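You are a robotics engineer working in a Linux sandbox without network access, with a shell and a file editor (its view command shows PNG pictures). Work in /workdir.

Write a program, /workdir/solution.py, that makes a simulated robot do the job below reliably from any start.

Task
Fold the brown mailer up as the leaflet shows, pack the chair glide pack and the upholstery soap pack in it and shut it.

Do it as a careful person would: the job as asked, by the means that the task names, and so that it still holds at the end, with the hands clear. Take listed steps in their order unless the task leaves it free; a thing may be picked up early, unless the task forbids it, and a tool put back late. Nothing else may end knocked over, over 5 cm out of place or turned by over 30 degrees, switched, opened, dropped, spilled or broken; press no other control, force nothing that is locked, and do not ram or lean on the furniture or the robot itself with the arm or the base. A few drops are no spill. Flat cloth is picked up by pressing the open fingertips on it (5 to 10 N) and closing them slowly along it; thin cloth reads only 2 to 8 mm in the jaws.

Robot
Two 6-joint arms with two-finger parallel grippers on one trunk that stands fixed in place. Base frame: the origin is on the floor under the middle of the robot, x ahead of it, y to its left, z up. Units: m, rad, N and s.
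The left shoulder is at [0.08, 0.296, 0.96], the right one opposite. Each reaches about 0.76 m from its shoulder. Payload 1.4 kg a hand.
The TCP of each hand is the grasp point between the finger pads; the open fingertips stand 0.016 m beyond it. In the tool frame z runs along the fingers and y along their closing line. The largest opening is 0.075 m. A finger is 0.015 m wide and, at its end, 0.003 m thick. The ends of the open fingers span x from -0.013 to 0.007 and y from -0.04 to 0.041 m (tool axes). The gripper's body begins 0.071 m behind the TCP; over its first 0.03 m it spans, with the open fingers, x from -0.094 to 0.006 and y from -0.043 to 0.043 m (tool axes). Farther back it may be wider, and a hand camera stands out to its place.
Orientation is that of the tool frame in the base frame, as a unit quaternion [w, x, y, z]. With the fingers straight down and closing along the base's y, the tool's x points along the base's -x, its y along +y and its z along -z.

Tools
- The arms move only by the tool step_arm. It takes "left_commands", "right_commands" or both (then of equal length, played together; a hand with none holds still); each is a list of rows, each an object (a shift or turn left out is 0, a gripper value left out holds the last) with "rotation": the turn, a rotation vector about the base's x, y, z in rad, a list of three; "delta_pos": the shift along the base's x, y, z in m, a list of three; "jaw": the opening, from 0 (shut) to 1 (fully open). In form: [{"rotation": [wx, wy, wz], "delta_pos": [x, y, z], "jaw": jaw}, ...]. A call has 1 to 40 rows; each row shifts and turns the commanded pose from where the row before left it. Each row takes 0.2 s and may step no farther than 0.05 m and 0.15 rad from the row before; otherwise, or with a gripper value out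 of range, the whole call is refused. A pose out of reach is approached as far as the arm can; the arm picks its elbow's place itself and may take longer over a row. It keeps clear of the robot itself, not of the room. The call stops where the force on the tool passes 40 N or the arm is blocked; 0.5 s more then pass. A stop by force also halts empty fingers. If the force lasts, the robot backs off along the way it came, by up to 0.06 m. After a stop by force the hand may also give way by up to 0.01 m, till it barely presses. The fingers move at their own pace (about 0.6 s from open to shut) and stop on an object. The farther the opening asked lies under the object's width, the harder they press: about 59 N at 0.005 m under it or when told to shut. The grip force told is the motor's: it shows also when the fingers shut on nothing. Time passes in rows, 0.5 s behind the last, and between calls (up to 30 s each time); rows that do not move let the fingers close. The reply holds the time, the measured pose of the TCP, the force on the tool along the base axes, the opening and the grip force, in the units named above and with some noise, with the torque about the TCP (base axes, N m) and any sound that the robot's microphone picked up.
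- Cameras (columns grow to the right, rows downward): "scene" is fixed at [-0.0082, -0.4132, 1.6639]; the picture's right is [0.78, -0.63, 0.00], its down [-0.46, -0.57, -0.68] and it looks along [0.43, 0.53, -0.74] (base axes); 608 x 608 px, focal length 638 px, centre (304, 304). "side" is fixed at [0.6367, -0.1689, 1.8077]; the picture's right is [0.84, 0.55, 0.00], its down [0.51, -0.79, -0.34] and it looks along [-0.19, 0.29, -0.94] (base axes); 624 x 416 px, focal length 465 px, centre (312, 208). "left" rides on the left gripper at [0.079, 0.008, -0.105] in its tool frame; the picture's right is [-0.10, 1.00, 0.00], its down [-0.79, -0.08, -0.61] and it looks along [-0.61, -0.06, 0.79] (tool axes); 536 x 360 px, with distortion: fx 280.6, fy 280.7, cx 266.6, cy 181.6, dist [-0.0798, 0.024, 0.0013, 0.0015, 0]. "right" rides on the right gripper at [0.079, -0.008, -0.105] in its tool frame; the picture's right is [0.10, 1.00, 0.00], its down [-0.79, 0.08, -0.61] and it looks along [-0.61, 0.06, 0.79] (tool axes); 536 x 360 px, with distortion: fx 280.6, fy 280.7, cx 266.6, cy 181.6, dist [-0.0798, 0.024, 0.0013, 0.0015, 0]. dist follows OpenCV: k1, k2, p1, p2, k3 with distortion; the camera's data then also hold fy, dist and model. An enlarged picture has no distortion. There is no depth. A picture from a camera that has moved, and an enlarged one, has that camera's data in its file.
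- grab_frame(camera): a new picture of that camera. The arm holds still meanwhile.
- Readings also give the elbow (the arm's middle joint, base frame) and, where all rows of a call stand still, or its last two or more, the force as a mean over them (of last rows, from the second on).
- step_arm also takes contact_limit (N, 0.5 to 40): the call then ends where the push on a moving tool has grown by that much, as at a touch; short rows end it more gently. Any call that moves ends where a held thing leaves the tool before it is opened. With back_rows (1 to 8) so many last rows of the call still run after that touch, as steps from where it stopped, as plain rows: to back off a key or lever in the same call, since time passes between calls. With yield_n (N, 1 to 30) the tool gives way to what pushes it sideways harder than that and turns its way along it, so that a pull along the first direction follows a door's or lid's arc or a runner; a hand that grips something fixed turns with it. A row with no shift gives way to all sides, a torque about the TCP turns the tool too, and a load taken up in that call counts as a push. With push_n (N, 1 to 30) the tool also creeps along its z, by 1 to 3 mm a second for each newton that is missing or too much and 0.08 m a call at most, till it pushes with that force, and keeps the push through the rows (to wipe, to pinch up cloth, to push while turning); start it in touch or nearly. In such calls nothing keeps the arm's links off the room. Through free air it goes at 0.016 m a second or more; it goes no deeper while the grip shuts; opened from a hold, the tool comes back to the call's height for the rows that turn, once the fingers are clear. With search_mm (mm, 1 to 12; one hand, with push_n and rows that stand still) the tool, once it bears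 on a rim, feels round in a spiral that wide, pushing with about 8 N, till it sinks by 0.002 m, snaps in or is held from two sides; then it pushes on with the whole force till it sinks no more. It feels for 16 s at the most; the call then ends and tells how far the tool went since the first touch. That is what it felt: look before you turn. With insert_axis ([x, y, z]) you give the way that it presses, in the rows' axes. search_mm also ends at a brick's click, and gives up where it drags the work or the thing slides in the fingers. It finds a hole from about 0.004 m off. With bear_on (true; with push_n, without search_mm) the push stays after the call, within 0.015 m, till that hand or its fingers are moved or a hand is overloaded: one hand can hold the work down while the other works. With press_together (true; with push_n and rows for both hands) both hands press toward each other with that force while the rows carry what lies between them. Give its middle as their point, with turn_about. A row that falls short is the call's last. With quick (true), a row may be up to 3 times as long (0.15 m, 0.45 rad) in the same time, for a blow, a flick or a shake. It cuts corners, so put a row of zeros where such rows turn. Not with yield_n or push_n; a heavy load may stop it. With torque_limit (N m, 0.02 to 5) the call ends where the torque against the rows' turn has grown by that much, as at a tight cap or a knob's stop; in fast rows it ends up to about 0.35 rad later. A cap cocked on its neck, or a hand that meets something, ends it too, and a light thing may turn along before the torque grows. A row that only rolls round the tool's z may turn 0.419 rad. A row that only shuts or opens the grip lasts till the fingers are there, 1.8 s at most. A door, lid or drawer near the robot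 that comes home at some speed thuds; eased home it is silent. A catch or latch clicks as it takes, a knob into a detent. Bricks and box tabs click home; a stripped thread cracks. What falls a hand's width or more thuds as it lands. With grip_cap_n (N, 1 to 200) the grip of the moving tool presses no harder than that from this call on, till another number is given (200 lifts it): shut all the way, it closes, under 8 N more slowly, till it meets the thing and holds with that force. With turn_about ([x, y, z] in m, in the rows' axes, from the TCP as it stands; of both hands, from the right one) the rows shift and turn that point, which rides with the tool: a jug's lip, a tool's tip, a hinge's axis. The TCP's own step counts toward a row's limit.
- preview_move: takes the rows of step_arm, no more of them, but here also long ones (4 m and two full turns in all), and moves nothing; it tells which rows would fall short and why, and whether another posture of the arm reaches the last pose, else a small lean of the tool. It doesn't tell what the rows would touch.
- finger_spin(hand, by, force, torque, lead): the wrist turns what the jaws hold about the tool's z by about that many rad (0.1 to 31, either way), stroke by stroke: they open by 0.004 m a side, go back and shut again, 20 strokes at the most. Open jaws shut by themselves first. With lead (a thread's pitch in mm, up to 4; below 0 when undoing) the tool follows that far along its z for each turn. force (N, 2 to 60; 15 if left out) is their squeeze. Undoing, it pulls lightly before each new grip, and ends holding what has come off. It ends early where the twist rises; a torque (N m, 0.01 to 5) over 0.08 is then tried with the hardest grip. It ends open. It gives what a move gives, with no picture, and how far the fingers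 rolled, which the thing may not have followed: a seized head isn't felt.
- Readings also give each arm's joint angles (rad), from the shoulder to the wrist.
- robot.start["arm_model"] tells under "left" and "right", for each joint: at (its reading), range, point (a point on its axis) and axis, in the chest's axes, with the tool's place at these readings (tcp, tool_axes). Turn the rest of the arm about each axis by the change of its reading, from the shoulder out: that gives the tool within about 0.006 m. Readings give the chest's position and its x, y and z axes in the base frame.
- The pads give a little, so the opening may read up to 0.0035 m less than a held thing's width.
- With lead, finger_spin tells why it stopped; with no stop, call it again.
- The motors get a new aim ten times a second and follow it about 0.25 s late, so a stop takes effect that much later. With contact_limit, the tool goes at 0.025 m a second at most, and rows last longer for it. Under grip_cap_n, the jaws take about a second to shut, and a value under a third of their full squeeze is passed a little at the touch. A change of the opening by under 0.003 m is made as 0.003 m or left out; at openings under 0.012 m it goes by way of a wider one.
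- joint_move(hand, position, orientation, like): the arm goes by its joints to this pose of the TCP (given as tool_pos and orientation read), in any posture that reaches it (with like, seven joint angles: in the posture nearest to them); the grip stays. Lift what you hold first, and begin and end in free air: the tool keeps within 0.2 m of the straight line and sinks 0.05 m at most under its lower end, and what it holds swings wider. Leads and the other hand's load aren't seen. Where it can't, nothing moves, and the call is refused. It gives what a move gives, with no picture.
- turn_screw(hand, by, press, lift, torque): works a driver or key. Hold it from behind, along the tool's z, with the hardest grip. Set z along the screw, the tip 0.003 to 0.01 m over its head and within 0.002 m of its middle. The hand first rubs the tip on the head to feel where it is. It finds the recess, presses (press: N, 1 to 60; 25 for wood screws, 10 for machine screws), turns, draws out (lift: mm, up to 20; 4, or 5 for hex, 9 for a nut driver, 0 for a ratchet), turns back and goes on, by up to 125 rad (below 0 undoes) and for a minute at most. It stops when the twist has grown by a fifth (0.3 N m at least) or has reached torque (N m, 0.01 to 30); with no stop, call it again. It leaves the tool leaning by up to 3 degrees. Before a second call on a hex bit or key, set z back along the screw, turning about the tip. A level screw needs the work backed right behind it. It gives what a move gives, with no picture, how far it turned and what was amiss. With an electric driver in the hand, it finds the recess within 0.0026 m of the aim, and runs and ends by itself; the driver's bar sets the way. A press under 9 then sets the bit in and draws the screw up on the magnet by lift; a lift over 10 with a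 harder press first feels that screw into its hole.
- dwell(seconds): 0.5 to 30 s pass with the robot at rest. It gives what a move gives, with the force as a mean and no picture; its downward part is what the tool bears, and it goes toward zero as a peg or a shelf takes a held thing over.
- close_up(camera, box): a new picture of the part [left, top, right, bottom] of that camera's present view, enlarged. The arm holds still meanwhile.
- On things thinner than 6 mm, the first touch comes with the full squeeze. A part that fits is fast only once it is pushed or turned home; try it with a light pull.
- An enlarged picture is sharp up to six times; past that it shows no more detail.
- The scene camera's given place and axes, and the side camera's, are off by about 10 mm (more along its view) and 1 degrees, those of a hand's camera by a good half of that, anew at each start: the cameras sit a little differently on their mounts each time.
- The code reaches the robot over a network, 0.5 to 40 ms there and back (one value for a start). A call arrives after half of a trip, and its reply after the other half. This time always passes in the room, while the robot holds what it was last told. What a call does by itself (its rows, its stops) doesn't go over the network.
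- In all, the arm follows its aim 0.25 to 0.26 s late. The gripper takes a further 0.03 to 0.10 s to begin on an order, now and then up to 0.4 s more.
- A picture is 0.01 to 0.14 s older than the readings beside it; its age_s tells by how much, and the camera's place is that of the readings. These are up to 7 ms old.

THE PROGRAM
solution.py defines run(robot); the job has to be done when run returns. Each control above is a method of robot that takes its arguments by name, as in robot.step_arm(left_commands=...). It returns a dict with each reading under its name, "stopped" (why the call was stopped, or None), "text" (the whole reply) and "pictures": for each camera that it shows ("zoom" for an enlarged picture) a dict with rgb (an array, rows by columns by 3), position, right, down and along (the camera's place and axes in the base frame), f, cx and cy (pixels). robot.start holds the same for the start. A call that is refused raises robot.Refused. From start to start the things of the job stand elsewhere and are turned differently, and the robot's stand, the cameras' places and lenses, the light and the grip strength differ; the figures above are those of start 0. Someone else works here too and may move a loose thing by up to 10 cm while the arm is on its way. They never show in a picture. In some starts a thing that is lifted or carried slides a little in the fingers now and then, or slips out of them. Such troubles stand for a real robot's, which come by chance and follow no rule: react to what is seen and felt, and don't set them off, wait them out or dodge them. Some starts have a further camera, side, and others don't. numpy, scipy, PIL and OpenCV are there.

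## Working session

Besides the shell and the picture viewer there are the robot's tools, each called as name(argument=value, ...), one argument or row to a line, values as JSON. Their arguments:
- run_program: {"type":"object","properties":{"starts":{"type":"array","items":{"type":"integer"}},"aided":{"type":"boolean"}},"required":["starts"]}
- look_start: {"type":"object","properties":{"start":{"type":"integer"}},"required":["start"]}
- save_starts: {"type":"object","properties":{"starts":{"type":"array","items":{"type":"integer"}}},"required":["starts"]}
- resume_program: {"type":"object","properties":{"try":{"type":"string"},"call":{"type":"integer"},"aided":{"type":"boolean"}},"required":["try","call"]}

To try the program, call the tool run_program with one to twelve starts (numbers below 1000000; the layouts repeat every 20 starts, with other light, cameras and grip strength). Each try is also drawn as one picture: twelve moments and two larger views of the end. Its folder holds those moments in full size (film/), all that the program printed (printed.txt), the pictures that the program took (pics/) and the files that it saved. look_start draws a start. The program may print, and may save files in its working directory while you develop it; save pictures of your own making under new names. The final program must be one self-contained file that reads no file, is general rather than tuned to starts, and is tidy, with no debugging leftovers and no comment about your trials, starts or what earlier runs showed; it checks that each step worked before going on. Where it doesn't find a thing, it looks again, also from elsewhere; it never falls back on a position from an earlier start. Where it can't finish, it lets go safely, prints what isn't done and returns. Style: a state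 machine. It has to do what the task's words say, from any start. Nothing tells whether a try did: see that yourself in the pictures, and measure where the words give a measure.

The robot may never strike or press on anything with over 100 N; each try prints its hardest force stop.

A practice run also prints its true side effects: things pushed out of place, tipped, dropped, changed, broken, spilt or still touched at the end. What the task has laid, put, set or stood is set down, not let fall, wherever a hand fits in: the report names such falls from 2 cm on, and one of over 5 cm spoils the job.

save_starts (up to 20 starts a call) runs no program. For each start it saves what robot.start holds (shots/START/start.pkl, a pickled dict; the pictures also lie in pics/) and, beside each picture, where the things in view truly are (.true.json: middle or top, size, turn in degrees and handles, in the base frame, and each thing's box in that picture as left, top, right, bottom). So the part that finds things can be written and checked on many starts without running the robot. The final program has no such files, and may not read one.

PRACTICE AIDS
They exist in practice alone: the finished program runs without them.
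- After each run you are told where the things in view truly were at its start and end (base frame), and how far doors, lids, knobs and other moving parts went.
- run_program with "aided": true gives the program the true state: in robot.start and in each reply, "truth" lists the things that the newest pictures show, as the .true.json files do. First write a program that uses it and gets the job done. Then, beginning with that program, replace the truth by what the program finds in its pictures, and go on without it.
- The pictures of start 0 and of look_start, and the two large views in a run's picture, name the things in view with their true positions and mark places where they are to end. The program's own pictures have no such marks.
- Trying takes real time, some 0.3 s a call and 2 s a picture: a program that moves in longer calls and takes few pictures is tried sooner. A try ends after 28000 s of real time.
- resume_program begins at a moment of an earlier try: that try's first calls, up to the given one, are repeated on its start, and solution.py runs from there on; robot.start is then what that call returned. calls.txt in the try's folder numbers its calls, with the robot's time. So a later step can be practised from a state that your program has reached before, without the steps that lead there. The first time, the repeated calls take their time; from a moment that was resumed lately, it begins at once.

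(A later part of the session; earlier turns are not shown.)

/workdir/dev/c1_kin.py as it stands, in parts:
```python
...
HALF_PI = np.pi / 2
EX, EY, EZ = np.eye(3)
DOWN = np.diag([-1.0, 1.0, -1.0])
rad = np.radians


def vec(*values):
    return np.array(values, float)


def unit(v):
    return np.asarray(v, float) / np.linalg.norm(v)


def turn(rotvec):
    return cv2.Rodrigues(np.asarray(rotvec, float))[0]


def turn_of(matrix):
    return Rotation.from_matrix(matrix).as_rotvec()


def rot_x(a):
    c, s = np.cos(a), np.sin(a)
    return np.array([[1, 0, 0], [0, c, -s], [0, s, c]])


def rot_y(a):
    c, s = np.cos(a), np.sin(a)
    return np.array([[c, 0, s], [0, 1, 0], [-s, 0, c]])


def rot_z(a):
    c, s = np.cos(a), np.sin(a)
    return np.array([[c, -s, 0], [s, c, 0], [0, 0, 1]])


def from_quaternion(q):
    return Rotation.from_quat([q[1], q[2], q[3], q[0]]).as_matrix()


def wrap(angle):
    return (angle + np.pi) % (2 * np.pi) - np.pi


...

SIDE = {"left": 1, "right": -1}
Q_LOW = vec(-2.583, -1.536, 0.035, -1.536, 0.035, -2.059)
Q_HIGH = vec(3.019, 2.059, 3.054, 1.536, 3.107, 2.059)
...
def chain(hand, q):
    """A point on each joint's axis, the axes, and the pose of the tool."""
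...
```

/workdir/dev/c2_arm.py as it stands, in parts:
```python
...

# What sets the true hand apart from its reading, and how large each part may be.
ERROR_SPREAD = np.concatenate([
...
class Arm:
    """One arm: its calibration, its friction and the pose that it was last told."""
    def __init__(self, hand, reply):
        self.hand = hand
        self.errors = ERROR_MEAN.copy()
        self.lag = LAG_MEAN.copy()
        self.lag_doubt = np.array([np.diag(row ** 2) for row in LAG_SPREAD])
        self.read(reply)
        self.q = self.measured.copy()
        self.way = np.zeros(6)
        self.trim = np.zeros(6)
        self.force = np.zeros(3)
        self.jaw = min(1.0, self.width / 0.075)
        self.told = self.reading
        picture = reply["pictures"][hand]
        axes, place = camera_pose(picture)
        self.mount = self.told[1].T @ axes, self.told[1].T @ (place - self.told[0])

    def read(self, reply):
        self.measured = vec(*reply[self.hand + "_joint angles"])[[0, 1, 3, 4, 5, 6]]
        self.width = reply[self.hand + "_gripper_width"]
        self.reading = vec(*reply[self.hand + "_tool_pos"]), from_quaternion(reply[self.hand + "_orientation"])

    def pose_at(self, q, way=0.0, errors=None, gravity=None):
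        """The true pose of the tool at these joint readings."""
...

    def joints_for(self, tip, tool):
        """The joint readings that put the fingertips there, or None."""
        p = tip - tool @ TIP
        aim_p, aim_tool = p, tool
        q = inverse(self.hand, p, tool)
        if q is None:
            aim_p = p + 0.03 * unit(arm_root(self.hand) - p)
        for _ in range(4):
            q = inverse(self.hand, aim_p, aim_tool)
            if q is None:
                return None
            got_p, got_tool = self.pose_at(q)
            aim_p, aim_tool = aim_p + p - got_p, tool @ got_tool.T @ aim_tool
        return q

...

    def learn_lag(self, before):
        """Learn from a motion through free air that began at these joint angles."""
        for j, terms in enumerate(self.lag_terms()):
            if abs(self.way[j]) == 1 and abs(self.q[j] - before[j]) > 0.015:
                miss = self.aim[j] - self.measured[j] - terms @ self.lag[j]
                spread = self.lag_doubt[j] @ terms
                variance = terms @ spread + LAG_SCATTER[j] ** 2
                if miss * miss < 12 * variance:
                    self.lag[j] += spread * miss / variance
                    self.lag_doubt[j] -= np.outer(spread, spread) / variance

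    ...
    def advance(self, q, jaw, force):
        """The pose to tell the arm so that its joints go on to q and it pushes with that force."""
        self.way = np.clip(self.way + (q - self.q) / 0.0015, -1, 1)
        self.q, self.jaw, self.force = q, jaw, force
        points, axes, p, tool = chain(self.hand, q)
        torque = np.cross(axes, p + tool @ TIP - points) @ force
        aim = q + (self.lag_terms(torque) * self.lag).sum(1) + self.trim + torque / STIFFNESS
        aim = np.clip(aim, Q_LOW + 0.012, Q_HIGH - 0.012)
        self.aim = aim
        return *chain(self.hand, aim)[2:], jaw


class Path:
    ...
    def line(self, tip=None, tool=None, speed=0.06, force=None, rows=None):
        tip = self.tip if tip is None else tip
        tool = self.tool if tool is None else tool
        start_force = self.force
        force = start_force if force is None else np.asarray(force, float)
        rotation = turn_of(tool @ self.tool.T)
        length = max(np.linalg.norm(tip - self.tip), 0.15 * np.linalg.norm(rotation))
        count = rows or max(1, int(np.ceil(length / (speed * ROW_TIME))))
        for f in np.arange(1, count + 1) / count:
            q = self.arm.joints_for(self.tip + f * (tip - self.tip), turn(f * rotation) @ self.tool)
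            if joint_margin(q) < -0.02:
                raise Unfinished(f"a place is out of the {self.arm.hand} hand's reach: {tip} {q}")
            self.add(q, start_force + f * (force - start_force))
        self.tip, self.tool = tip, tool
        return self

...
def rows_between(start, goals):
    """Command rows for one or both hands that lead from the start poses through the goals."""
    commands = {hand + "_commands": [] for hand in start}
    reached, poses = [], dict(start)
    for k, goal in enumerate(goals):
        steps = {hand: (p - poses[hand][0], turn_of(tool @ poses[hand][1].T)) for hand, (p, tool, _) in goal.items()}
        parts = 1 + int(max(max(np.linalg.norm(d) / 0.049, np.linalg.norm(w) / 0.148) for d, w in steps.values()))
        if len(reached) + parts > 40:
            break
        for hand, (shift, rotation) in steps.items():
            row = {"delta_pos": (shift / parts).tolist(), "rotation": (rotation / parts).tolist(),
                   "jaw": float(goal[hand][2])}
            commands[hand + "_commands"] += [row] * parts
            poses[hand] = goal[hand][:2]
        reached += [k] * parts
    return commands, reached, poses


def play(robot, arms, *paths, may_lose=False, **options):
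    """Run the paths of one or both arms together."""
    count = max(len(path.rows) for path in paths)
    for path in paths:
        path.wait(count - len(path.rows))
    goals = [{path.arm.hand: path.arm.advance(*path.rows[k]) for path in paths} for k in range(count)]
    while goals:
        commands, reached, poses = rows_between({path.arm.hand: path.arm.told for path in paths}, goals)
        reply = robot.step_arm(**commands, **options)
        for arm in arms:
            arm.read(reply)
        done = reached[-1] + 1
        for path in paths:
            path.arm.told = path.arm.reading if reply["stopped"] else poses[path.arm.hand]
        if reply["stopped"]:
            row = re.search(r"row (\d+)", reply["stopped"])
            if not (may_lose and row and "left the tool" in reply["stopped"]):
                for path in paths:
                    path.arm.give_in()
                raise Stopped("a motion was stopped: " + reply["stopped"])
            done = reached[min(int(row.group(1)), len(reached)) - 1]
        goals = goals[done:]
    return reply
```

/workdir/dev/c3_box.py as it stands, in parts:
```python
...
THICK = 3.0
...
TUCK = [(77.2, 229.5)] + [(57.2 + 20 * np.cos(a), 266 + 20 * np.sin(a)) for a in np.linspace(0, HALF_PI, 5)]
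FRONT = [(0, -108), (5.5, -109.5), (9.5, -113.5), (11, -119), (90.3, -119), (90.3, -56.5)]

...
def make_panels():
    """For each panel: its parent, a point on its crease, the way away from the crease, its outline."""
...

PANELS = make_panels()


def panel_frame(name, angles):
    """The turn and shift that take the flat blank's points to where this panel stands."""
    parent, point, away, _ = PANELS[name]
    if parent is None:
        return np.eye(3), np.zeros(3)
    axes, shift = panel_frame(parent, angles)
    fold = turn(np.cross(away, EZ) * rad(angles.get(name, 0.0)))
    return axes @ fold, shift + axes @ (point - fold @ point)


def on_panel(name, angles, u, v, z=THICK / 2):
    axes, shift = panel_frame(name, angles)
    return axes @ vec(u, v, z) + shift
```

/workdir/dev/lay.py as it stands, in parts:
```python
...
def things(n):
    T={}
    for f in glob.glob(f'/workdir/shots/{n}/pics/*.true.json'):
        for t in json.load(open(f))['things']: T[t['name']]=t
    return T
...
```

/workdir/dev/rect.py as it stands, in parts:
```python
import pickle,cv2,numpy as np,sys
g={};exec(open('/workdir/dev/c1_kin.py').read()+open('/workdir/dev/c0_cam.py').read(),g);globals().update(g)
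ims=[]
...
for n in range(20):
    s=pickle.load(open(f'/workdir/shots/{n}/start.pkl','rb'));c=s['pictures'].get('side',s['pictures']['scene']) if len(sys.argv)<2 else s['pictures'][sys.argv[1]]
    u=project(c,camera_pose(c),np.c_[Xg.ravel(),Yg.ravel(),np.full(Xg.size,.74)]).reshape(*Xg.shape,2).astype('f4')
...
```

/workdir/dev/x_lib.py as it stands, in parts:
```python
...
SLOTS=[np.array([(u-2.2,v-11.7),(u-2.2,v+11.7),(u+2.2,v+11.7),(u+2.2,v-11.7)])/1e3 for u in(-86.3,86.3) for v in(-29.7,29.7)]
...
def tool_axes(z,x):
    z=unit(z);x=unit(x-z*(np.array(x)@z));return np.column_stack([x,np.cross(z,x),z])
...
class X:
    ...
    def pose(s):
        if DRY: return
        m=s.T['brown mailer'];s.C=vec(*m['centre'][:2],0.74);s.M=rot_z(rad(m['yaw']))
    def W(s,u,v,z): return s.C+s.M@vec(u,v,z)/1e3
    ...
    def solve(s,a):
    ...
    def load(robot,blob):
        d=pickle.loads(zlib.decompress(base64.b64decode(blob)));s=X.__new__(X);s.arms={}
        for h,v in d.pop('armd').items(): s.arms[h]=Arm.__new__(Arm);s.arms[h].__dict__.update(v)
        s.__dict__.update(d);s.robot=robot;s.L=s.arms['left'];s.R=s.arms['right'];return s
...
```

View /workdir/v/a.png

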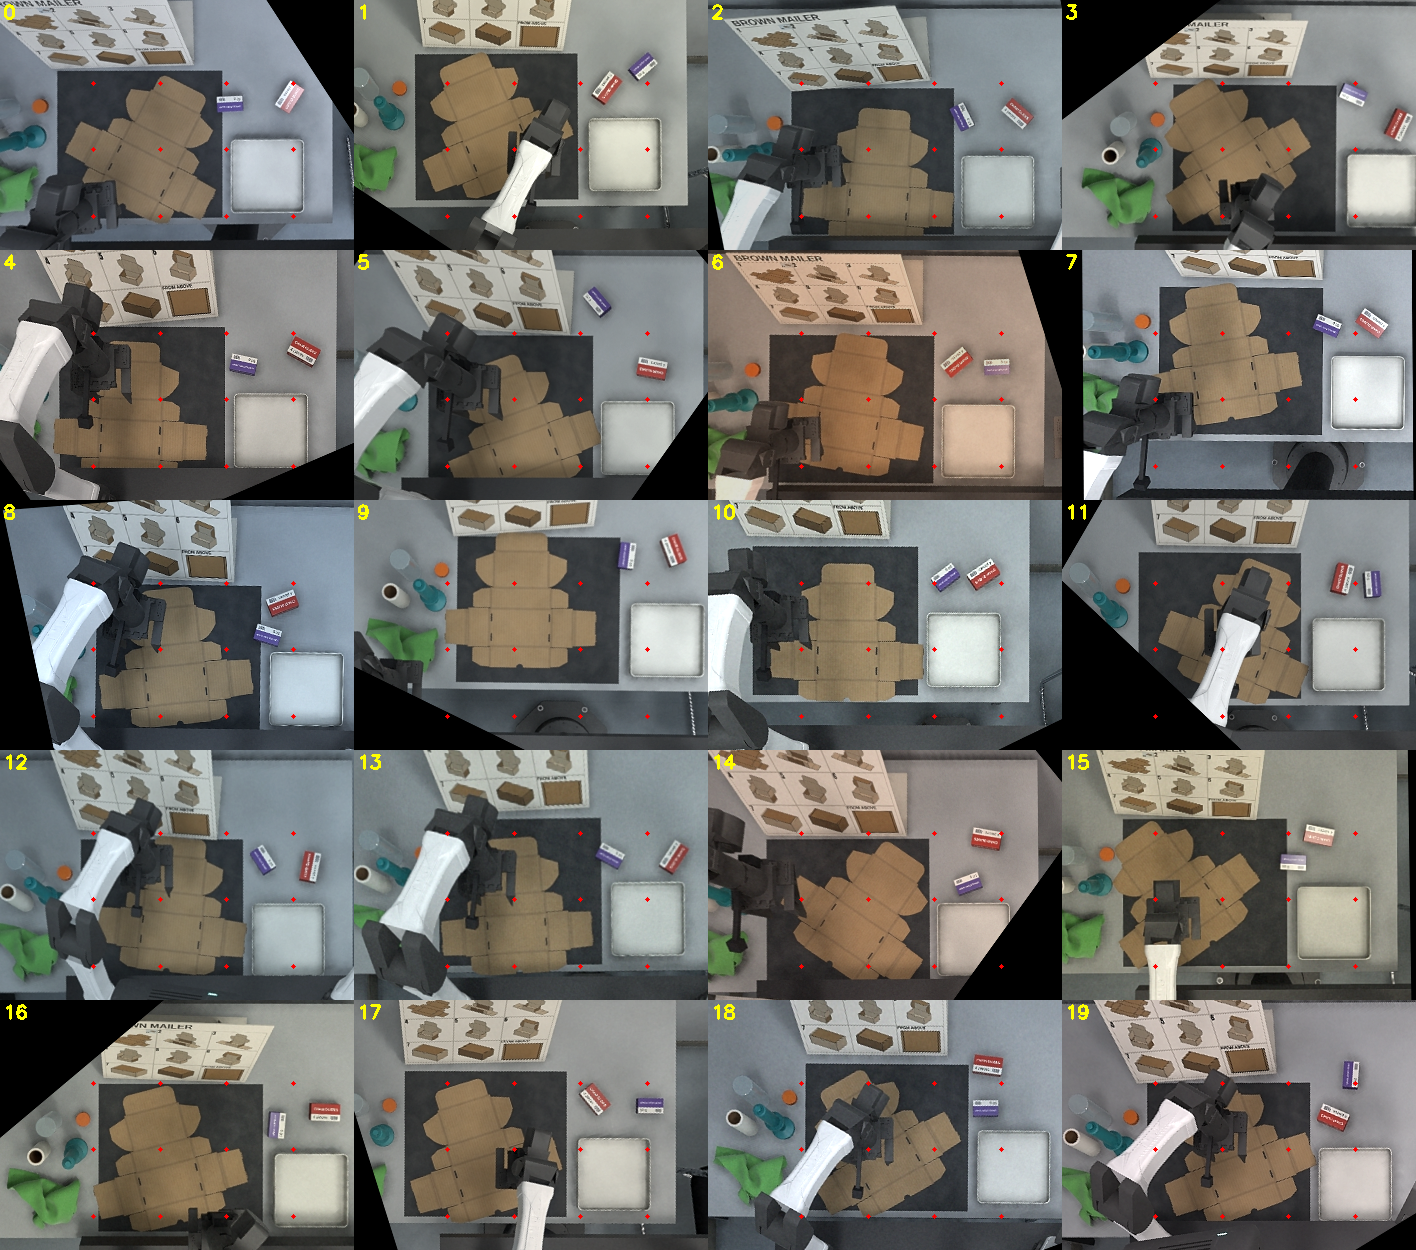

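```bash
cd /workdir/dev; mkdir -p old; cp *.py old/; cat > c0_cam.py <<'E'
# ---------------------------------------------------------------- pictures


def camera_pose(picture):
    u, _, v = np.linalg.svd(np.column_stack([picture["right"], picture["down"], picture["along"]]))
    return u @ v, np.array(picture["position"], float)


def undistorted(picture):
    """The picture as a plain pinhole would give it, and where it has content."""
    rgb = np.asarray(picture["rgb"], np.float32)
    if picture.get("dist") is None:
        return rgb, np.ones(rgb.shape[:2], bool)
    f, cx, cy = picture["f"], picture["cx"] - 0.5, picture["cy"] - 0.5
    lens = np.array([[f, 0, cx], [0, picture.get("fy", f), cy], [0, 0, 1]])
    plain = np.array([[f, 0, cx], [0, f, cy], [0, 0, 1]])
    maps = cv2.initUndistortRectifyMap(lens, vec(*picture["dist"]), None, plain, rgb.shape[1::-1], cv2.CV_32FC1)
    content = cv2.remap(np.ones(rgb.shape[:2], np.float32), *maps, cv2.INTER_LINEAR) > 0.99
    return cv2.remap(rgb, *maps, cv2.INTER_LINEAR, borderMode=cv2.BORDER_REPLICATE), content


def blurred(image, width):
    return cv2.GaussianBlur(np.asarray(image, np.float32), (0, 0), width)


class View:
    """A picture with its colour cast taken out, the pose of its camera, and what the robot hides in it."""

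    def __init__(self, picture, pose, robot_parts=()):
        self.axes, self.place = pose
        self.f, self.middle = picture["f"], vec(picture["cx"], picture["cy"])
        rgb, content = undistorted(picture)
        logs = np.log(blurred(rgb, 1.2) + 4)
        cast = logs - logs[..., 2:]
        plain = np.abs(cast[..., 0] - np.percentile(cast[..., 0], 25)) < 0.08
        white = np.median(cast[plain], axis=0)
        rgb, cast = rgb / np.exp(white), cast - white
        self.warm, self.green = cast[..., 0], cast[..., 1]
        card = (self.warm > 0.25) & (self.green > 0.35 * self.warm) & (self.green < 0.85 * self.warm)
        self.card = blurred(card & (self.warm < 1.1), 1.0)
        self.tint = blurred(rgb[..., 0] - rgb[..., 2], 0.8)
        self.light = blurred(rgb[..., 0] * 0.5 + rgb[..., 1] * 0.5, 0.7) + 4
        hidden = np.zeros(content.shape, np.uint8)
        for part in robot_parts:
            part = part[self.depths(part) > 0.015]
            if len(part) > 2:
                cv2.fillConvexPoly(hidden, cv2.convexHull(self.corners(part)), 1)
        self.free = (content & (cv2.dilate(hidden, np.ones((13, 13))) == 0)).astype(np.float32)

    def depths(self, points):
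        return (points - self.place) @ self.axes[:, 2]

    def pixels(self, points):
        local = (points - self.place) @ self.axes
        return self.f * local[..., :2] / np.maximum(local[..., 2:], 0.01) + self.middle

    def corners(self, points, scale=1.0):
        return np.clip(self.pixels(points) * scale, -9000, 9000).astype(np.int32)

    def rays(self, pixels):
        """The ways from the camera through the pixels, each one metre deep."""
        flat = (pixels - self.middle) / self.f
        return flat @ self.axes[:, :2].T + self.axes[:, 2]

    def evidence(self, mask):
        """In half size: 1 where the mask holds, -1 where it does not, 0 where the robot is in the way."""
        return cv2.resize((2 * mask - 1) * self.free, None, fx=0.5, fy=0.5, interpolation=cv2.INTER_AREA)

    def overlap(self, evidence, polygons):
        drawn = np.zeros(evidence.shape, np.uint8)
        for polygon in polygons:
            cv2.fillPoly(drawn, [self.corners(polygon, 4.0) - 4], 1, shift=3)
        return float(evidence[drawn > 0].sum())


def sample(image, pixels):
    return map_coordinates(image, [pixels[..., 1] - 0.5, pixels[..., 0] - 0.5], order=1)


def climb(score, start, steps, halvings):
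    """Change one value at a time, in ever smaller steps, while the score grows."""
    values, best = vec(*start), score(vec(*start))
    for scale in 0.5 ** np.arange(halvings):
        for _ in range(10):
            before = best
            for step in np.vstack([np.diag(steps), -np.diag(steps)]) * scale:
                got = score(values + step)
                if got > best:
                    values, best = values + step, got
            if best == before:
                break
    return values, best


E
python3 - <<'E'
s=open('/workdir/dev/c3_box.py').read()
i=s.index('def panel_frame')
s=s[:i]+'''def panel_frame(name, angles):
    """The turn and shift that take the flat blank's points to where this panel stands."""
    parent, point, away, _ = PANELS[name]
    if parent is None:
        return np.eye(3), np.zeros(3)
    axes, shift = panel_frame(parent, angles)
    fold = turn(np.cross(away, EZ) * rad(angles[name]))
    return axes @ fold, shift + axes @ (point - fold @ point)


class Mailer:
    """Where the mailer's floor lies, and by how many degrees each crease is bent."""

    def __init__(self, centre, axes, angles=None):
        self.centre, self.axes = centre, axes
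        self.angles = {**dict.fromkeys(CREASES, 0.0), **(angles or {})}

    @property
    def yaw(self):
        return np.arctan2(self.axes[1, 0], self.axes[0, 0])

    def bent(self, angles):
        return Mailer(self.centre, self.axes, {**self.angles, **angles})

    def moved(self, shift, rotation=(0, 0, 0)):
        return Mailer(self.centre + shift, turn(rotation) @ self.axes, self.angles)

    def toward(self, other, part):
        return self.moved(part * (other.centre - self.centre), part * turn_of(other.axes @ self.axes.T))

    def at(self, u, v, z):
        return self.centre + self.axes @ vec(u, v, z) / 1000

    def way(self, u, v, z):
        return self.axes @ vec(u, v, z)

    def local(self, points):
        return (points - self.centre) @ self.axes * 1000

    def frame(self, name):
        """The panel's axes, and the place of the flat blank's origin in the panel's plane."""
        axes, shift = panel_frame(name, self.angles)
        return self.axes @ axes, self.at(*shift)

    def on(self, name, u, v, z=THICK / 2):
        axes, origin = self.frame(name)
        return origin + axes @ vec(u, v, z) / 1000

    def polygons(self):
        frames = [(self.frame(name), PANELS[name][3]) for name in PANELS]
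        return [origin + (outline @ axes[:, :2].T + axes[:, 2] * THICK / 2) / 1000
                for (axes, origin), outline in frames]

    def hand(self, roll, pitch, spin=0.0):
        """Tool axes: leant to the right by roll and to the front by pitch, and spun round the fingers."""
        return self.axes @ rot_y(rad(roll)) @ rot_x(rad(pitch)) @ rot_z(rad(spin) + HALF_PI) @ DOWN

    def flap(self, s):
        """How far the inner wall of this side is bent against the outer one."""
        return self.angles[NAME[s] + " top"] + self.angles[NAME[s] + " inner"]


'''
s=s.replace("PANELS = make_panels()\n","PANELS = make_panels()\nCREASES = [name for name in PANELS if name != \"base\"]\n")
s=s.replace("FRONT = [","SLOTS = [[(u + a, v + b) for a, b in ((-2.2, -11.7), (-2.2, 11.7), (2.2, 11.7), (2.2, -11.7))]\n         for u in (-86.3, 86.3) for v in (-29.7, 29.7)]\nFRONT = [")
open('/workdir/dev/c3_box.py','w').write(s)
s=open('/workdir/dev/c1_kin.py').read()
s=s.replace('SIDE = {"left": 1, "right": -1}\n','LEFT, RIGHT = -1, 1\nNAME = {LEFT: "left", RIGHT: "right"}\nSIDE = {"left": 1, "right": -1}\n')
s=s.replace('''def from_quaternion''','''def tool_axes(fingers, camera):
    """Tool axes from the way of the fingers and the side on which the camera stands."""
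    z = unit(fingers)
    x = unit(camera - z * (camera @ z))
    return np.column_stack([x, np.cross(z, x), z])


def parts(count):
    return np.arange(1, count + 1) / count


def sweep(first, last, count):
    return first + (last - first) * parts(count)


def from_quaternion''')
s=s.replace("rad = np.radians\n","rad = np.radians\n\n\ndef cos(degrees):\n    return np.cos(rad(degrees))\n\n\ndef sin(degrees):\n    return np.sin(rad(degrees))\n")
open('/workdir/dev/c1_kin.py','w').write(s)
s=open('/workdir/dev/c2_arm.py').read()
s=s.replace("np.arange(1, count + 1) / count","parts(count)").replace("parts = 1 + int(max(max(np.linalg.norm(d)","cuts = 1 + int(max(max(np.linalg.norm(d)").replace("len(reached) + parts","len(reached) + cuts").replace("/ parts)","/ cuts)").replace("[row] * parts","[row] * cuts").replace("[k] * parts","[k] * cuts")
s=s.replace("        self.trim = np.zeros(6)\n","        self.aim = self.q\n        self.astray = False\n").replace(" + self.trim + "," + ")
s=s.replace('''    def learn_lag(self, before):
        """Learn from a motion through free air that began at these joint angles."""
''','''    def settle(self, before):
        """Learn from a motion through free air that began at these joint angles."""
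        if self.astray or np.abs(self.q - self.measured).max() > 0.03:
            self.told = chain(self.hand, self.aim - self.q + self.measured)[2:]
            self.astray = False
            return
''')
s=s.replace('''        self.reading = vec(''','''        self.reading = vec(''')
s=s.replace('''            path.arm.told = path.arm.reading if''','''            path.arm.astray |= any(key.startswith(path.arm.hand + " hand out of reach") for key in reply)
            path.arm.told = path.arm.reading if''')
s=s.replace('''    def joints_for(''','''    def solids(self, with_arm):
        """Clouds of points, each round a convex part of the hand or the arm."""
        p, tool = self.pose_at(self.measured, self.way)
        clouds = [(part + (0, self.width / 2, 0)) * (1, s, 1) for part in FINGER for s in (1, -1)]
        clouds = [p + part @ tool.T for part in clouds + [PALM] + (WRIST if with_arm else [])]
        if with_arm:
            joints = chain(self.hand, self.measured)[0]
            clouds += [np.linspace(a + BALL, b + BALL, 6).reshape(-1, 3) for a, b in zip(joints[1:4], joints[2:5])]
        return clouds

    def joints_for(''')
s=s.replace('''# What sets the true''','''
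def block(xs, ys, zs):
    return np.array([(x, y, z) for x in xs for y in ys for z in zs], float)


# The shape of the hand in tool axes, and the thickness of the arm.
FINGER = [np.vstack([block((-0.008, 0.005), (0, 0.002), [0.016]), block((-0.036, 0.007), (0, 0.008), [-0.013])]),
          np.vstack([block((-0.036, 0.007), (0, 0.008), [-0.013]), block((-0.085, 0.008), (0, 0.022), [-0.055])])]
PALM = block((-0.09, 0.008), (-0.062, 0.062), (-0.056, -0.075))
WRIST = [block((-0.094, 0.008), (-0.06, 0.06), (-0.07, -0.125)), block((-0.08, -0.005), (-0.04, 0.04), (-0.12, -0.21)),
         block((0, 0.1), (-0.02, 0.02), (-0.09, -0.145))]
BALL = block(*[(-0.035, 0.035)] * 3)

# What sets the true''')
open('/workdir/dev/c2_arm.py','w').write(s)
E
cat > c4_see.py <<'E'
# ------------------------------------------------------- finding the mailer

PLAN_STEP = 0.004
PLAN = np.stack(np.meshgrid(np.arange(-0.05, 0.95, PLAN_STEP), np.arange(-0.45, 0.8, PLAN_STEP), indexing="ij"), -1)
MAT_SIZE = vec(0.42, 0.49)
STENCIL_ORIGIN = vec(230, 125)


def make_rim():
    """Points along every panel's outline, with the way out of the panel and the panel's number."""
    rim = []
    for number, name in enumerate(PANELS):
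        outline = PANELS[name][3]
        if cv2.contourArea(outline.astype(np.float32), True) < 0:
            outline = outline[::-1]
        for loop in [outline] + (list(np.array(SLOTS)) if name == "base" else []):
            for a, b in zip(loop, np.roll(loop, -1, 0)):
                count = int(np.linalg.norm(b - a) / 4)
                out = unit(b - a)[::-1] * (1, -1)
                rim += [(*(a + (b - a) * (k + 0.5) / count), *out, number) for k in range(count)]
    rim = np.array(rim)
    return rim[:, :2], rim[:, 2:4], rim[:, 4].astype(int)


def make_stencil():
    """The flat blank drawn at a millimetre a pixel, each panel with its number."""
    stencil = np.full((420, 460), -1, np.int32)
    for number, panel in enumerate(PANELS.values()):
        cv2.fillPoly(stencil, [np.round(panel[3] + STENCIL_ORIGIN).astype(np.int32)], number)
    for slot in SLOTS:
        cv2.fillPoly(stencil, [np.round(slot + STENCIL_ORIGIN).astype(np.int32)], -1)
    return stencil


def carried_by(crease, name):
    return name is not None and (name == crease or carried_by(crease, PANELS[name][0]))


RIM, RIM_OUT, RIM_PANEL = make_rim()
STENCIL = make_stencil()
CARRIES = np.array([[carried_by(crease, name) for crease in CREASES] for name in PANELS])


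def from_above(view, image, height):
    """The image as it lies on a level plane."""
    points = np.dstack([PLAN, np.full(PLAN.shape[:2], height)])
    return sample(image * view.free, view.pixels(points)) * (view.depths(points) > 0.05)


def find_blank(views, height):
    """The flat blank that best fills the brown in these views, and the share of it that is filled."""
    brown = np.max([from_above(view, view.card, height) for view in views], axis=0).astype(np.float32)
    best = 0.0, None
    for yaw in rad(np.arange(0, 360, 5)):
        shape = np.zeros((161, 161), np.float32)
        for polygon in Mailer(np.zeros(3), rot_z(yaw)).polygons():
            cv2.fillPoly(shape, [np.round(polygon[:, 1::-1] / PLAN_STEP + 80).astype(np.int32)], 1)
        share = cv2.filter2D(brown, -1, shape / shape.sum(), borderType=cv2.BORDER_CONSTANT)
        if share.max() > best[0]:
            best = share.max(), Mailer(vec(*PLAN.reshape(-1, 2)[share.argmax()], height), rot_z(yaw))
    return best[::-1]


def find_mat(views, blank):
    """The middle of the dark mat on which the blank lies."""
    votes = np.zeros(PLAN.shape[:2], np.float32)
    for view in views:
        card = view.light[(view.card > 0.9) & (view.free > 0)]
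        if len(card) > 500:
            dark = np.clip((0.7 - view.light / np.median(card)) * 5, -1, 1)
            votes += from_above(view, dark * (view.card < 0.05), blank.centre[2])
    x, y = np.meshgrid(*[np.arange(-75, 76) * PLAN_STEP] * 2, indexing="ij")
    beyond = np.maximum(np.abs(x) - MAT_SIZE[0] / 2, np.abs(y) - MAT_SIZE[1] / 2)
    border = -np.sign(beyond) * (np.abs(beyond) < 0.03) * (x > -MAT_SIZE[0] / 2)
    score = cv2.filter2D(np.tanh(votes), -1, border.astype(np.float32), borderType=cv2.BORDER_CONSTANT)
    score[(np.abs(PLAN - blank.centre[:2]) > MAT_SIZE / 2).any(-1)] = -np.inf
    return vec(*PLAN.reshape(-1, 2)[score.argmax()], blank.centre[2])


def card_depths(view, frames, pixels, own):
    """How far away each pixel's ray first meets a panel other than its own."""
    rays = view.rays(pixels)
    nearest = np.full(len(rays), np.inf)
    for number, (axes, origin) in enumerate(frames):
        eye, ways = (view.place - origin) @ axes, rays @ axes
        depth = np.clip((THICK / 2000 - eye[2]) / (ways[:, 2] + 1e-9), -5, 5)
        spots = np.clip((eye[:2] + ways[:, :2] * depth[:, None]) * 1000 + STENCIL_ORIGIN + 0.5, 0, (459, 419))
        hit = (STENCIL[spots[:, 1].astype(int), spots[:, 0].astype(int)] == number) & (depth > 0) & (own != number)
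        nearest[hit] = np.minimum(nearest[hit], depth[hit])
    return nearest


class Edges:
    """The edges of the mailer that a view should show: against the room, or against other card."""

    def __init__(self, view, box):
        frames = [box.frame(name) for name in PANELS]
        axes = np.array([frame[0] for frame in frames])[RIM_PANEL]
        origins = np.array([frame[1] for frame in frames])[RIM_PANEL]
        facing = ((view.place - origins) * axes[..., 2]).sum(1)
        points = origins + np.einsum("nij,nj->ni", axes, np.c_[RIM, THICK * (facing > 0)]) / 1000
        out = np.einsum("nij,nj->ni", axes[..., :2], RIM_OUT)
        pixels, depth = view.pixels(points), view.depths(points)
        along = view.pixels(points + 1e-4 * np.cross(out, axes[..., 2])) - pixels
        normals = along[:, ::-1] * (1, -1) / (np.linalg.norm(along, axis=1)[:, None] + 1e-12)
        normals *= np.sign(((view.pixels(points + 1e-4 * out) - pixels) * normals).sum(1))[:, None]
        behind = card_depths(view, frames, pixels + 3 * normals, RIM_PANEL)
        before = card_depths(view, frames, pixels - 2 * normals, RIM_PANEL)
        keep = (np.abs(facing) > 0.12 * depth) & (depth > 0.04) & (sample(view.free, pixels) > 0.99)
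        keep &= (behind > depth + 0.015) & (before > depth - 0.004)
        self.view, self.points, self.pixels, self.normals = view, points[keep], pixels[keep], normals[keep]
        self.panel, self.outer = RIM_PANEL[keep], np.isinf(behind[keep])

        # How far each edge moves across itself in the picture when its point moves in the room.
        aside = (self.normals * (self.pixels - view.middle)).sum(1)[:, None]
        pull = (view.f * self.normals @ view.axes[:, :2].T - aside * view.axes[:, 2]) / depth[keep, None]
        hinges = [(np.cross(frames[n][0] @ PANELS[name][2], frames[n][0][:, 2]),
                   frames[n][1] + frames[n][0] @ PANELS[name][1] / 1000) for n, name in enumerate(PANELS) if n]
        by_crease = np.array([np.cross(self.points - point, pull) @ axis for axis, point in hinges]).T
        self.by_box = np.c_[pull, np.cross(self.points - box.centre, pull), rad(by_crease) * CARRIES[self.panel]]
        self.by_camera = -np.cross(self.points - view.place, pull)

    def seek(self, reach):
        """The offset to the best edge in the picture within reach of each point, and whether there is one."""
        view, rows = self.view, np.arange(len(self.pixels))
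        steps = np.arange(-np.ceil(reach.max(initial=2)) - 1.5, np.ceil(reach.max(initial=2)) + 1.6, 0.5)
        line = self.pixels[:, None] + steps[:, None] * self.normals[:, None]
        card, tint, light, free = (sample(image, line) for image in (view.card, view.tint, view.light, view.free))

        def drop(profile):
            return profile[:, :-4] - profile[:, 4:]

        outer = np.where(reach[:, None] > 3.5, drop(card) / 0.2, drop(tint) / 4)
        inner = np.abs(drop(np.log(light + 1))) / 0.05 * (np.minimum(card[:, :-4], card[:, 4:]) > 0.3)
        strength = np.where(self.outer[:, None], outer, inner) * (np.minimum(free[:, :-4], free[:, 4:]) > 0.99)
        steps = steps[2:-2]
        near = np.exp(-0.5 * (steps / reach[:, None]) ** 2) * (np.abs(steps) <= reach[:, None])
        best = np.clip((strength * near ** (reach[:, None] > 3.5) * (near > 0)).argmax(1), 1, len(steps) - 2)
        for _ in range(2):
            best = np.clip(best + np.sign(strength[rows, best + 1] - strength[rows, best - 1]).astype(int)
                           * (np.maximum(strength[rows, best + 1], strength[rows, best - 1]) > strength[rows, best]),
                           1, len(steps) - 2)
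        a, b, c = (strength[rows, best + k] for k in (-1, 0, 1))
        found = (b > 1) & (b >= a) & (b >= c) & (a != 0) & (c != 0)
        return steps[best] + 0.25 * np.clip((a - c) / (a - 2 * b + c - 1e-9), -2, 2), found


def fit_edges(box, views, spread, camera_spread):
    """Bring the mailer's edges onto those in the views; spread: how far shift, turn and each crease may be off."""
    size = len(spread)
    prior = np.r_[spread, np.full(3 * len(views), camera_spread)] + 1e-7
    total = np.zeros(len(prior))
    for shrink in (1, 0.7, 0.5, 0.3, 0.2, 0.1, 0.05, 0, 0):
        slopes, offsets, weights, scales = [], [], [], []
        for n, view in enumerate(views):
            edges = Edges(view, box)
            slope = np.zeros((len(edges.pixels), len(prior)))
            slope[:, :size], slope[:, size + 3 * n:size + 3 * n + 3] = edges.by_box, edges.by_camera
            reach = np.clip(2 * shrink * np.linalg.norm(slope * prior, axis=1), 2.5, 30)
            offset, found = edges.seek(reach)
            slopes.append(slope * prior)
            offsets.append(offset)
            weights.append(found * np.where(edges.outer, 1.0, 0.4 * (reach < 12)))
            scales.append(reach / 4)
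        slope, offset, weight, scale = (np.concatenate(part) for part in (slopes, offsets, weights, scales))
        step = np.zeros(len(prior))
        for _ in range(5):
            trust = 0.15 * weight / (scale ** 2 + (offset - slope @ step) ** 2)
            step = np.linalg.solve(slope.T @ (slope * trust[:, None]) + np.eye(len(prior)),
                                   slope.T @ (trust * offset) - total)
        total += step
        step *= prior
        box = box.moved(step[:3], step[3:6])
        box = box.bent({name: box.angles[name] + change for name, change in zip(CREASES, step[6:])})
        for n, view in enumerate(views):
            view.axes = turn(step[size + 3 * n:size + 3 * n + 3]) @ view.axes
    return box


def edge_support(box, views):
    """How many of the outer edge points lie on an edge in the views, and how many there are."""
    met = count = 0
    for view in views:
        edges = Edges(view, box)
        offset, found = edges.seek(np.full(len(edges.pixels), 3.0))
        met += (found & (np.abs(offset) < 2) & edges.outer).sum()
        count += edges.outer.sum()
    return met, count


def brown_score(views):
    """A function that tells how well a mailer covers the brown in the views."""
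    evidence = [view.evidence(view.card) for view in views]

    def score(box):
        polygons = box.polygons()
        return sum(view.overlap(seen, polygons) for view, seen in zip(views, evidence))

    return score


def slide_into_place(box, score):
    def slid(values):
        return box.moved(vec(values[0], values[1], 0), EZ * values[2])

    return slid(climb(lambda values: score(slid(values)), np.zeros(3), (0.024, 0.024, 0.12), 4)[0])


def blank_in_view(blank, view):
    """The flat blank as this one view places it, or None."""
    blank = slide_into_place(blank, brown_score([view]))
    spread = np.r_[[0.012] * 3, [0.06] * 3, np.zeros(len(CREASES))]
    blank = fit_edges(fit_edges(blank, [view], spread, 0), [view], spread, 0)
    met, count = edge_support(blank, [view])
    return blank if met > max(100, 0.7 * count) else None


E
cat > /tmp/q.py <<'E'
import pickle,json,glob,time
for f in('c1_kin','c0_cam','c2_arm','c3_box','c4_see'): exec(open(f'/workdir/dev/{f}.py').read())
np.set_printoptions(precision=3,suppress=True)
ims=[];out={}
for n in range(20):
    s=pickle.load(open(f'/workdir/shots/{n}/start.pkl','rb'));T={}
    for f in glob.glob(f'/workdir/shots/{n}/pics/*.true.json'):
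        for t in json.load(open(f))['things']: T[t['name']]=t
    A={h:Arm(h,s) for h in SIDE};m=T['brown mailer'];V={}
    for c,p in s['pictures'].items(): V[c]=View(p,camera_pose(p),[q for h,a in A.items() for q in a.solids(h!=c)])
    t0=time.time();b,sh=find_blank([V[c] for c in V if c!='side'],.74);t1=time.time()
    true=Mailer(vec(*m['centre'][:2],.74),rot_z(rad(m['yaw'])));o=[];good=[]
    for c,v in V.items():
        g=blank_in_view(b,v);o.append(c[:2]+(':--' if g is None else ':%d/%d'%edge_support(g,[v])))
        if g is not None:
            r=true.axes@g.axes.T;v.place=true.centre+r@(v.place-g.centre);v.axes=r@v.axes;good.append(v)
    mat=find_mat(good,true);out[n]=dict(C=true.centre,yaw=m['yaw'],mat=mat,packs={k:t for k,t in T.items() if 'pack' in k})
    print(n,((b.centre-true.centre)[:2]*1e3).round(),round(np.degrees(wrap(b.yaw-true.yaw))),round(float(sh),2),*o,mat[:2],round(t1-t0,1),round(time.time()-t1,1))
pickle.dump(out,open('/workdir/dev/layouts.pkl','wb'))
E
OMP_NUM_THREADS=1 python3 /tmp/q.py
```

```text
0 [ 3. 20.] 2 0.98 sc:418/422 ri:-- le:273/286 si:407/411 [0.434 0.246] 1.0 2.9
1 [ 11. -19.] 3 0.99 sc:452/473 ri:-- le:337/350 si:286/293 [0.482 0.246] 1.1 2.8
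2 [16.  8.] -1 0.86 sc:287/394 ri:-- le:219/222 si:302/360 [0.382 0.194] 1.1 2.9
3 [-3. 10.] -1 0.96 sc:376/404 ri:-- le:283/287 si:381/387 [0.382 0.098] 1.1 3.1
4 [ 18. -14.] 2 0.92 sc:380/469 ri:-- le:223/224 si:213/274 [0.386 0.25 ] 1.1 3.0
5 [-4. 19.] 0 0.93 sc:320/354 ri:-- le:249/249 si:251/344 [0.382 0.194] 1.1 3.3
6 [-29.   0.] 0 1.0 sc:445/448 ri:-- le:289/295 si:343/357 [0.382 0.246] 0.9 2.5
7 [ 8. 31.] 0 0.92 sc:241/266 ri:-- le:274/284 si:378/389 [0.534 0.15 ] 0.9 3.3
8 [ 12. -16.] 3 0.96 sc:312/332 ri:-- le:221/225 si:327/338 [0.386 0.146] 1.0 2.7
9 [-13.   8.] 0 1.0 sc:463/464 ri:-- le:233/236 si:462/464 [0.534 0.146] 1.1 3.1
10 [ 21. -14.] 6 0.86 sc:287/302 ri:-- le:279/281 si:335/339 [0.486 0.294] 1.0 3.0
11 [-11. -24.] 2 0.98 sc:426/434 ri:-- le:292/297 si:301/312 [0.482 0.194] 1.1 3.1
12 [ 8. -2.] 1 0.96 sc:382/399 ri:-- le:219/223 si:293/296 [0.386 0.194] 1.0 2.2
13 [ 18. -23.] 2 0.96 sc:321/363 ri:-- le:240/250 si:293/296 [0.434 0.198] 0.9 2.9
14 [8. 9.] 0 0.79 sc:246/258 ri:-- le:275/278 si:370/415 [0.382 0.242] 1.2 2.8
15 [-8. -6.] -1 0.97 sc:406/431 ri:-- le:287/290 si:373/381 [0.434 0.25 ] 1.0 2.3
16 [0. 6.] 1 0.96 sc:418/472 ri:-- le:312/315 si:419/423 [0.382 0.15 ] 0.9 2.6
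17 [-1. -7.] 3 0.9 sc:235/243 ri:-- le:273/275 si:314/316 [0.434 0.294] 0.9 2.3
18 [15.  9.] 0 1.0 sc:401/420 ri:-- le:293/299 si:280/287 [0.434 0.146] 1.0 2.7
19 [-10.   4.] 0 0.99 sc:406/429 ri:-- le:269/271 si:267/303 [0.386 0.198] 0.8 3.3
```

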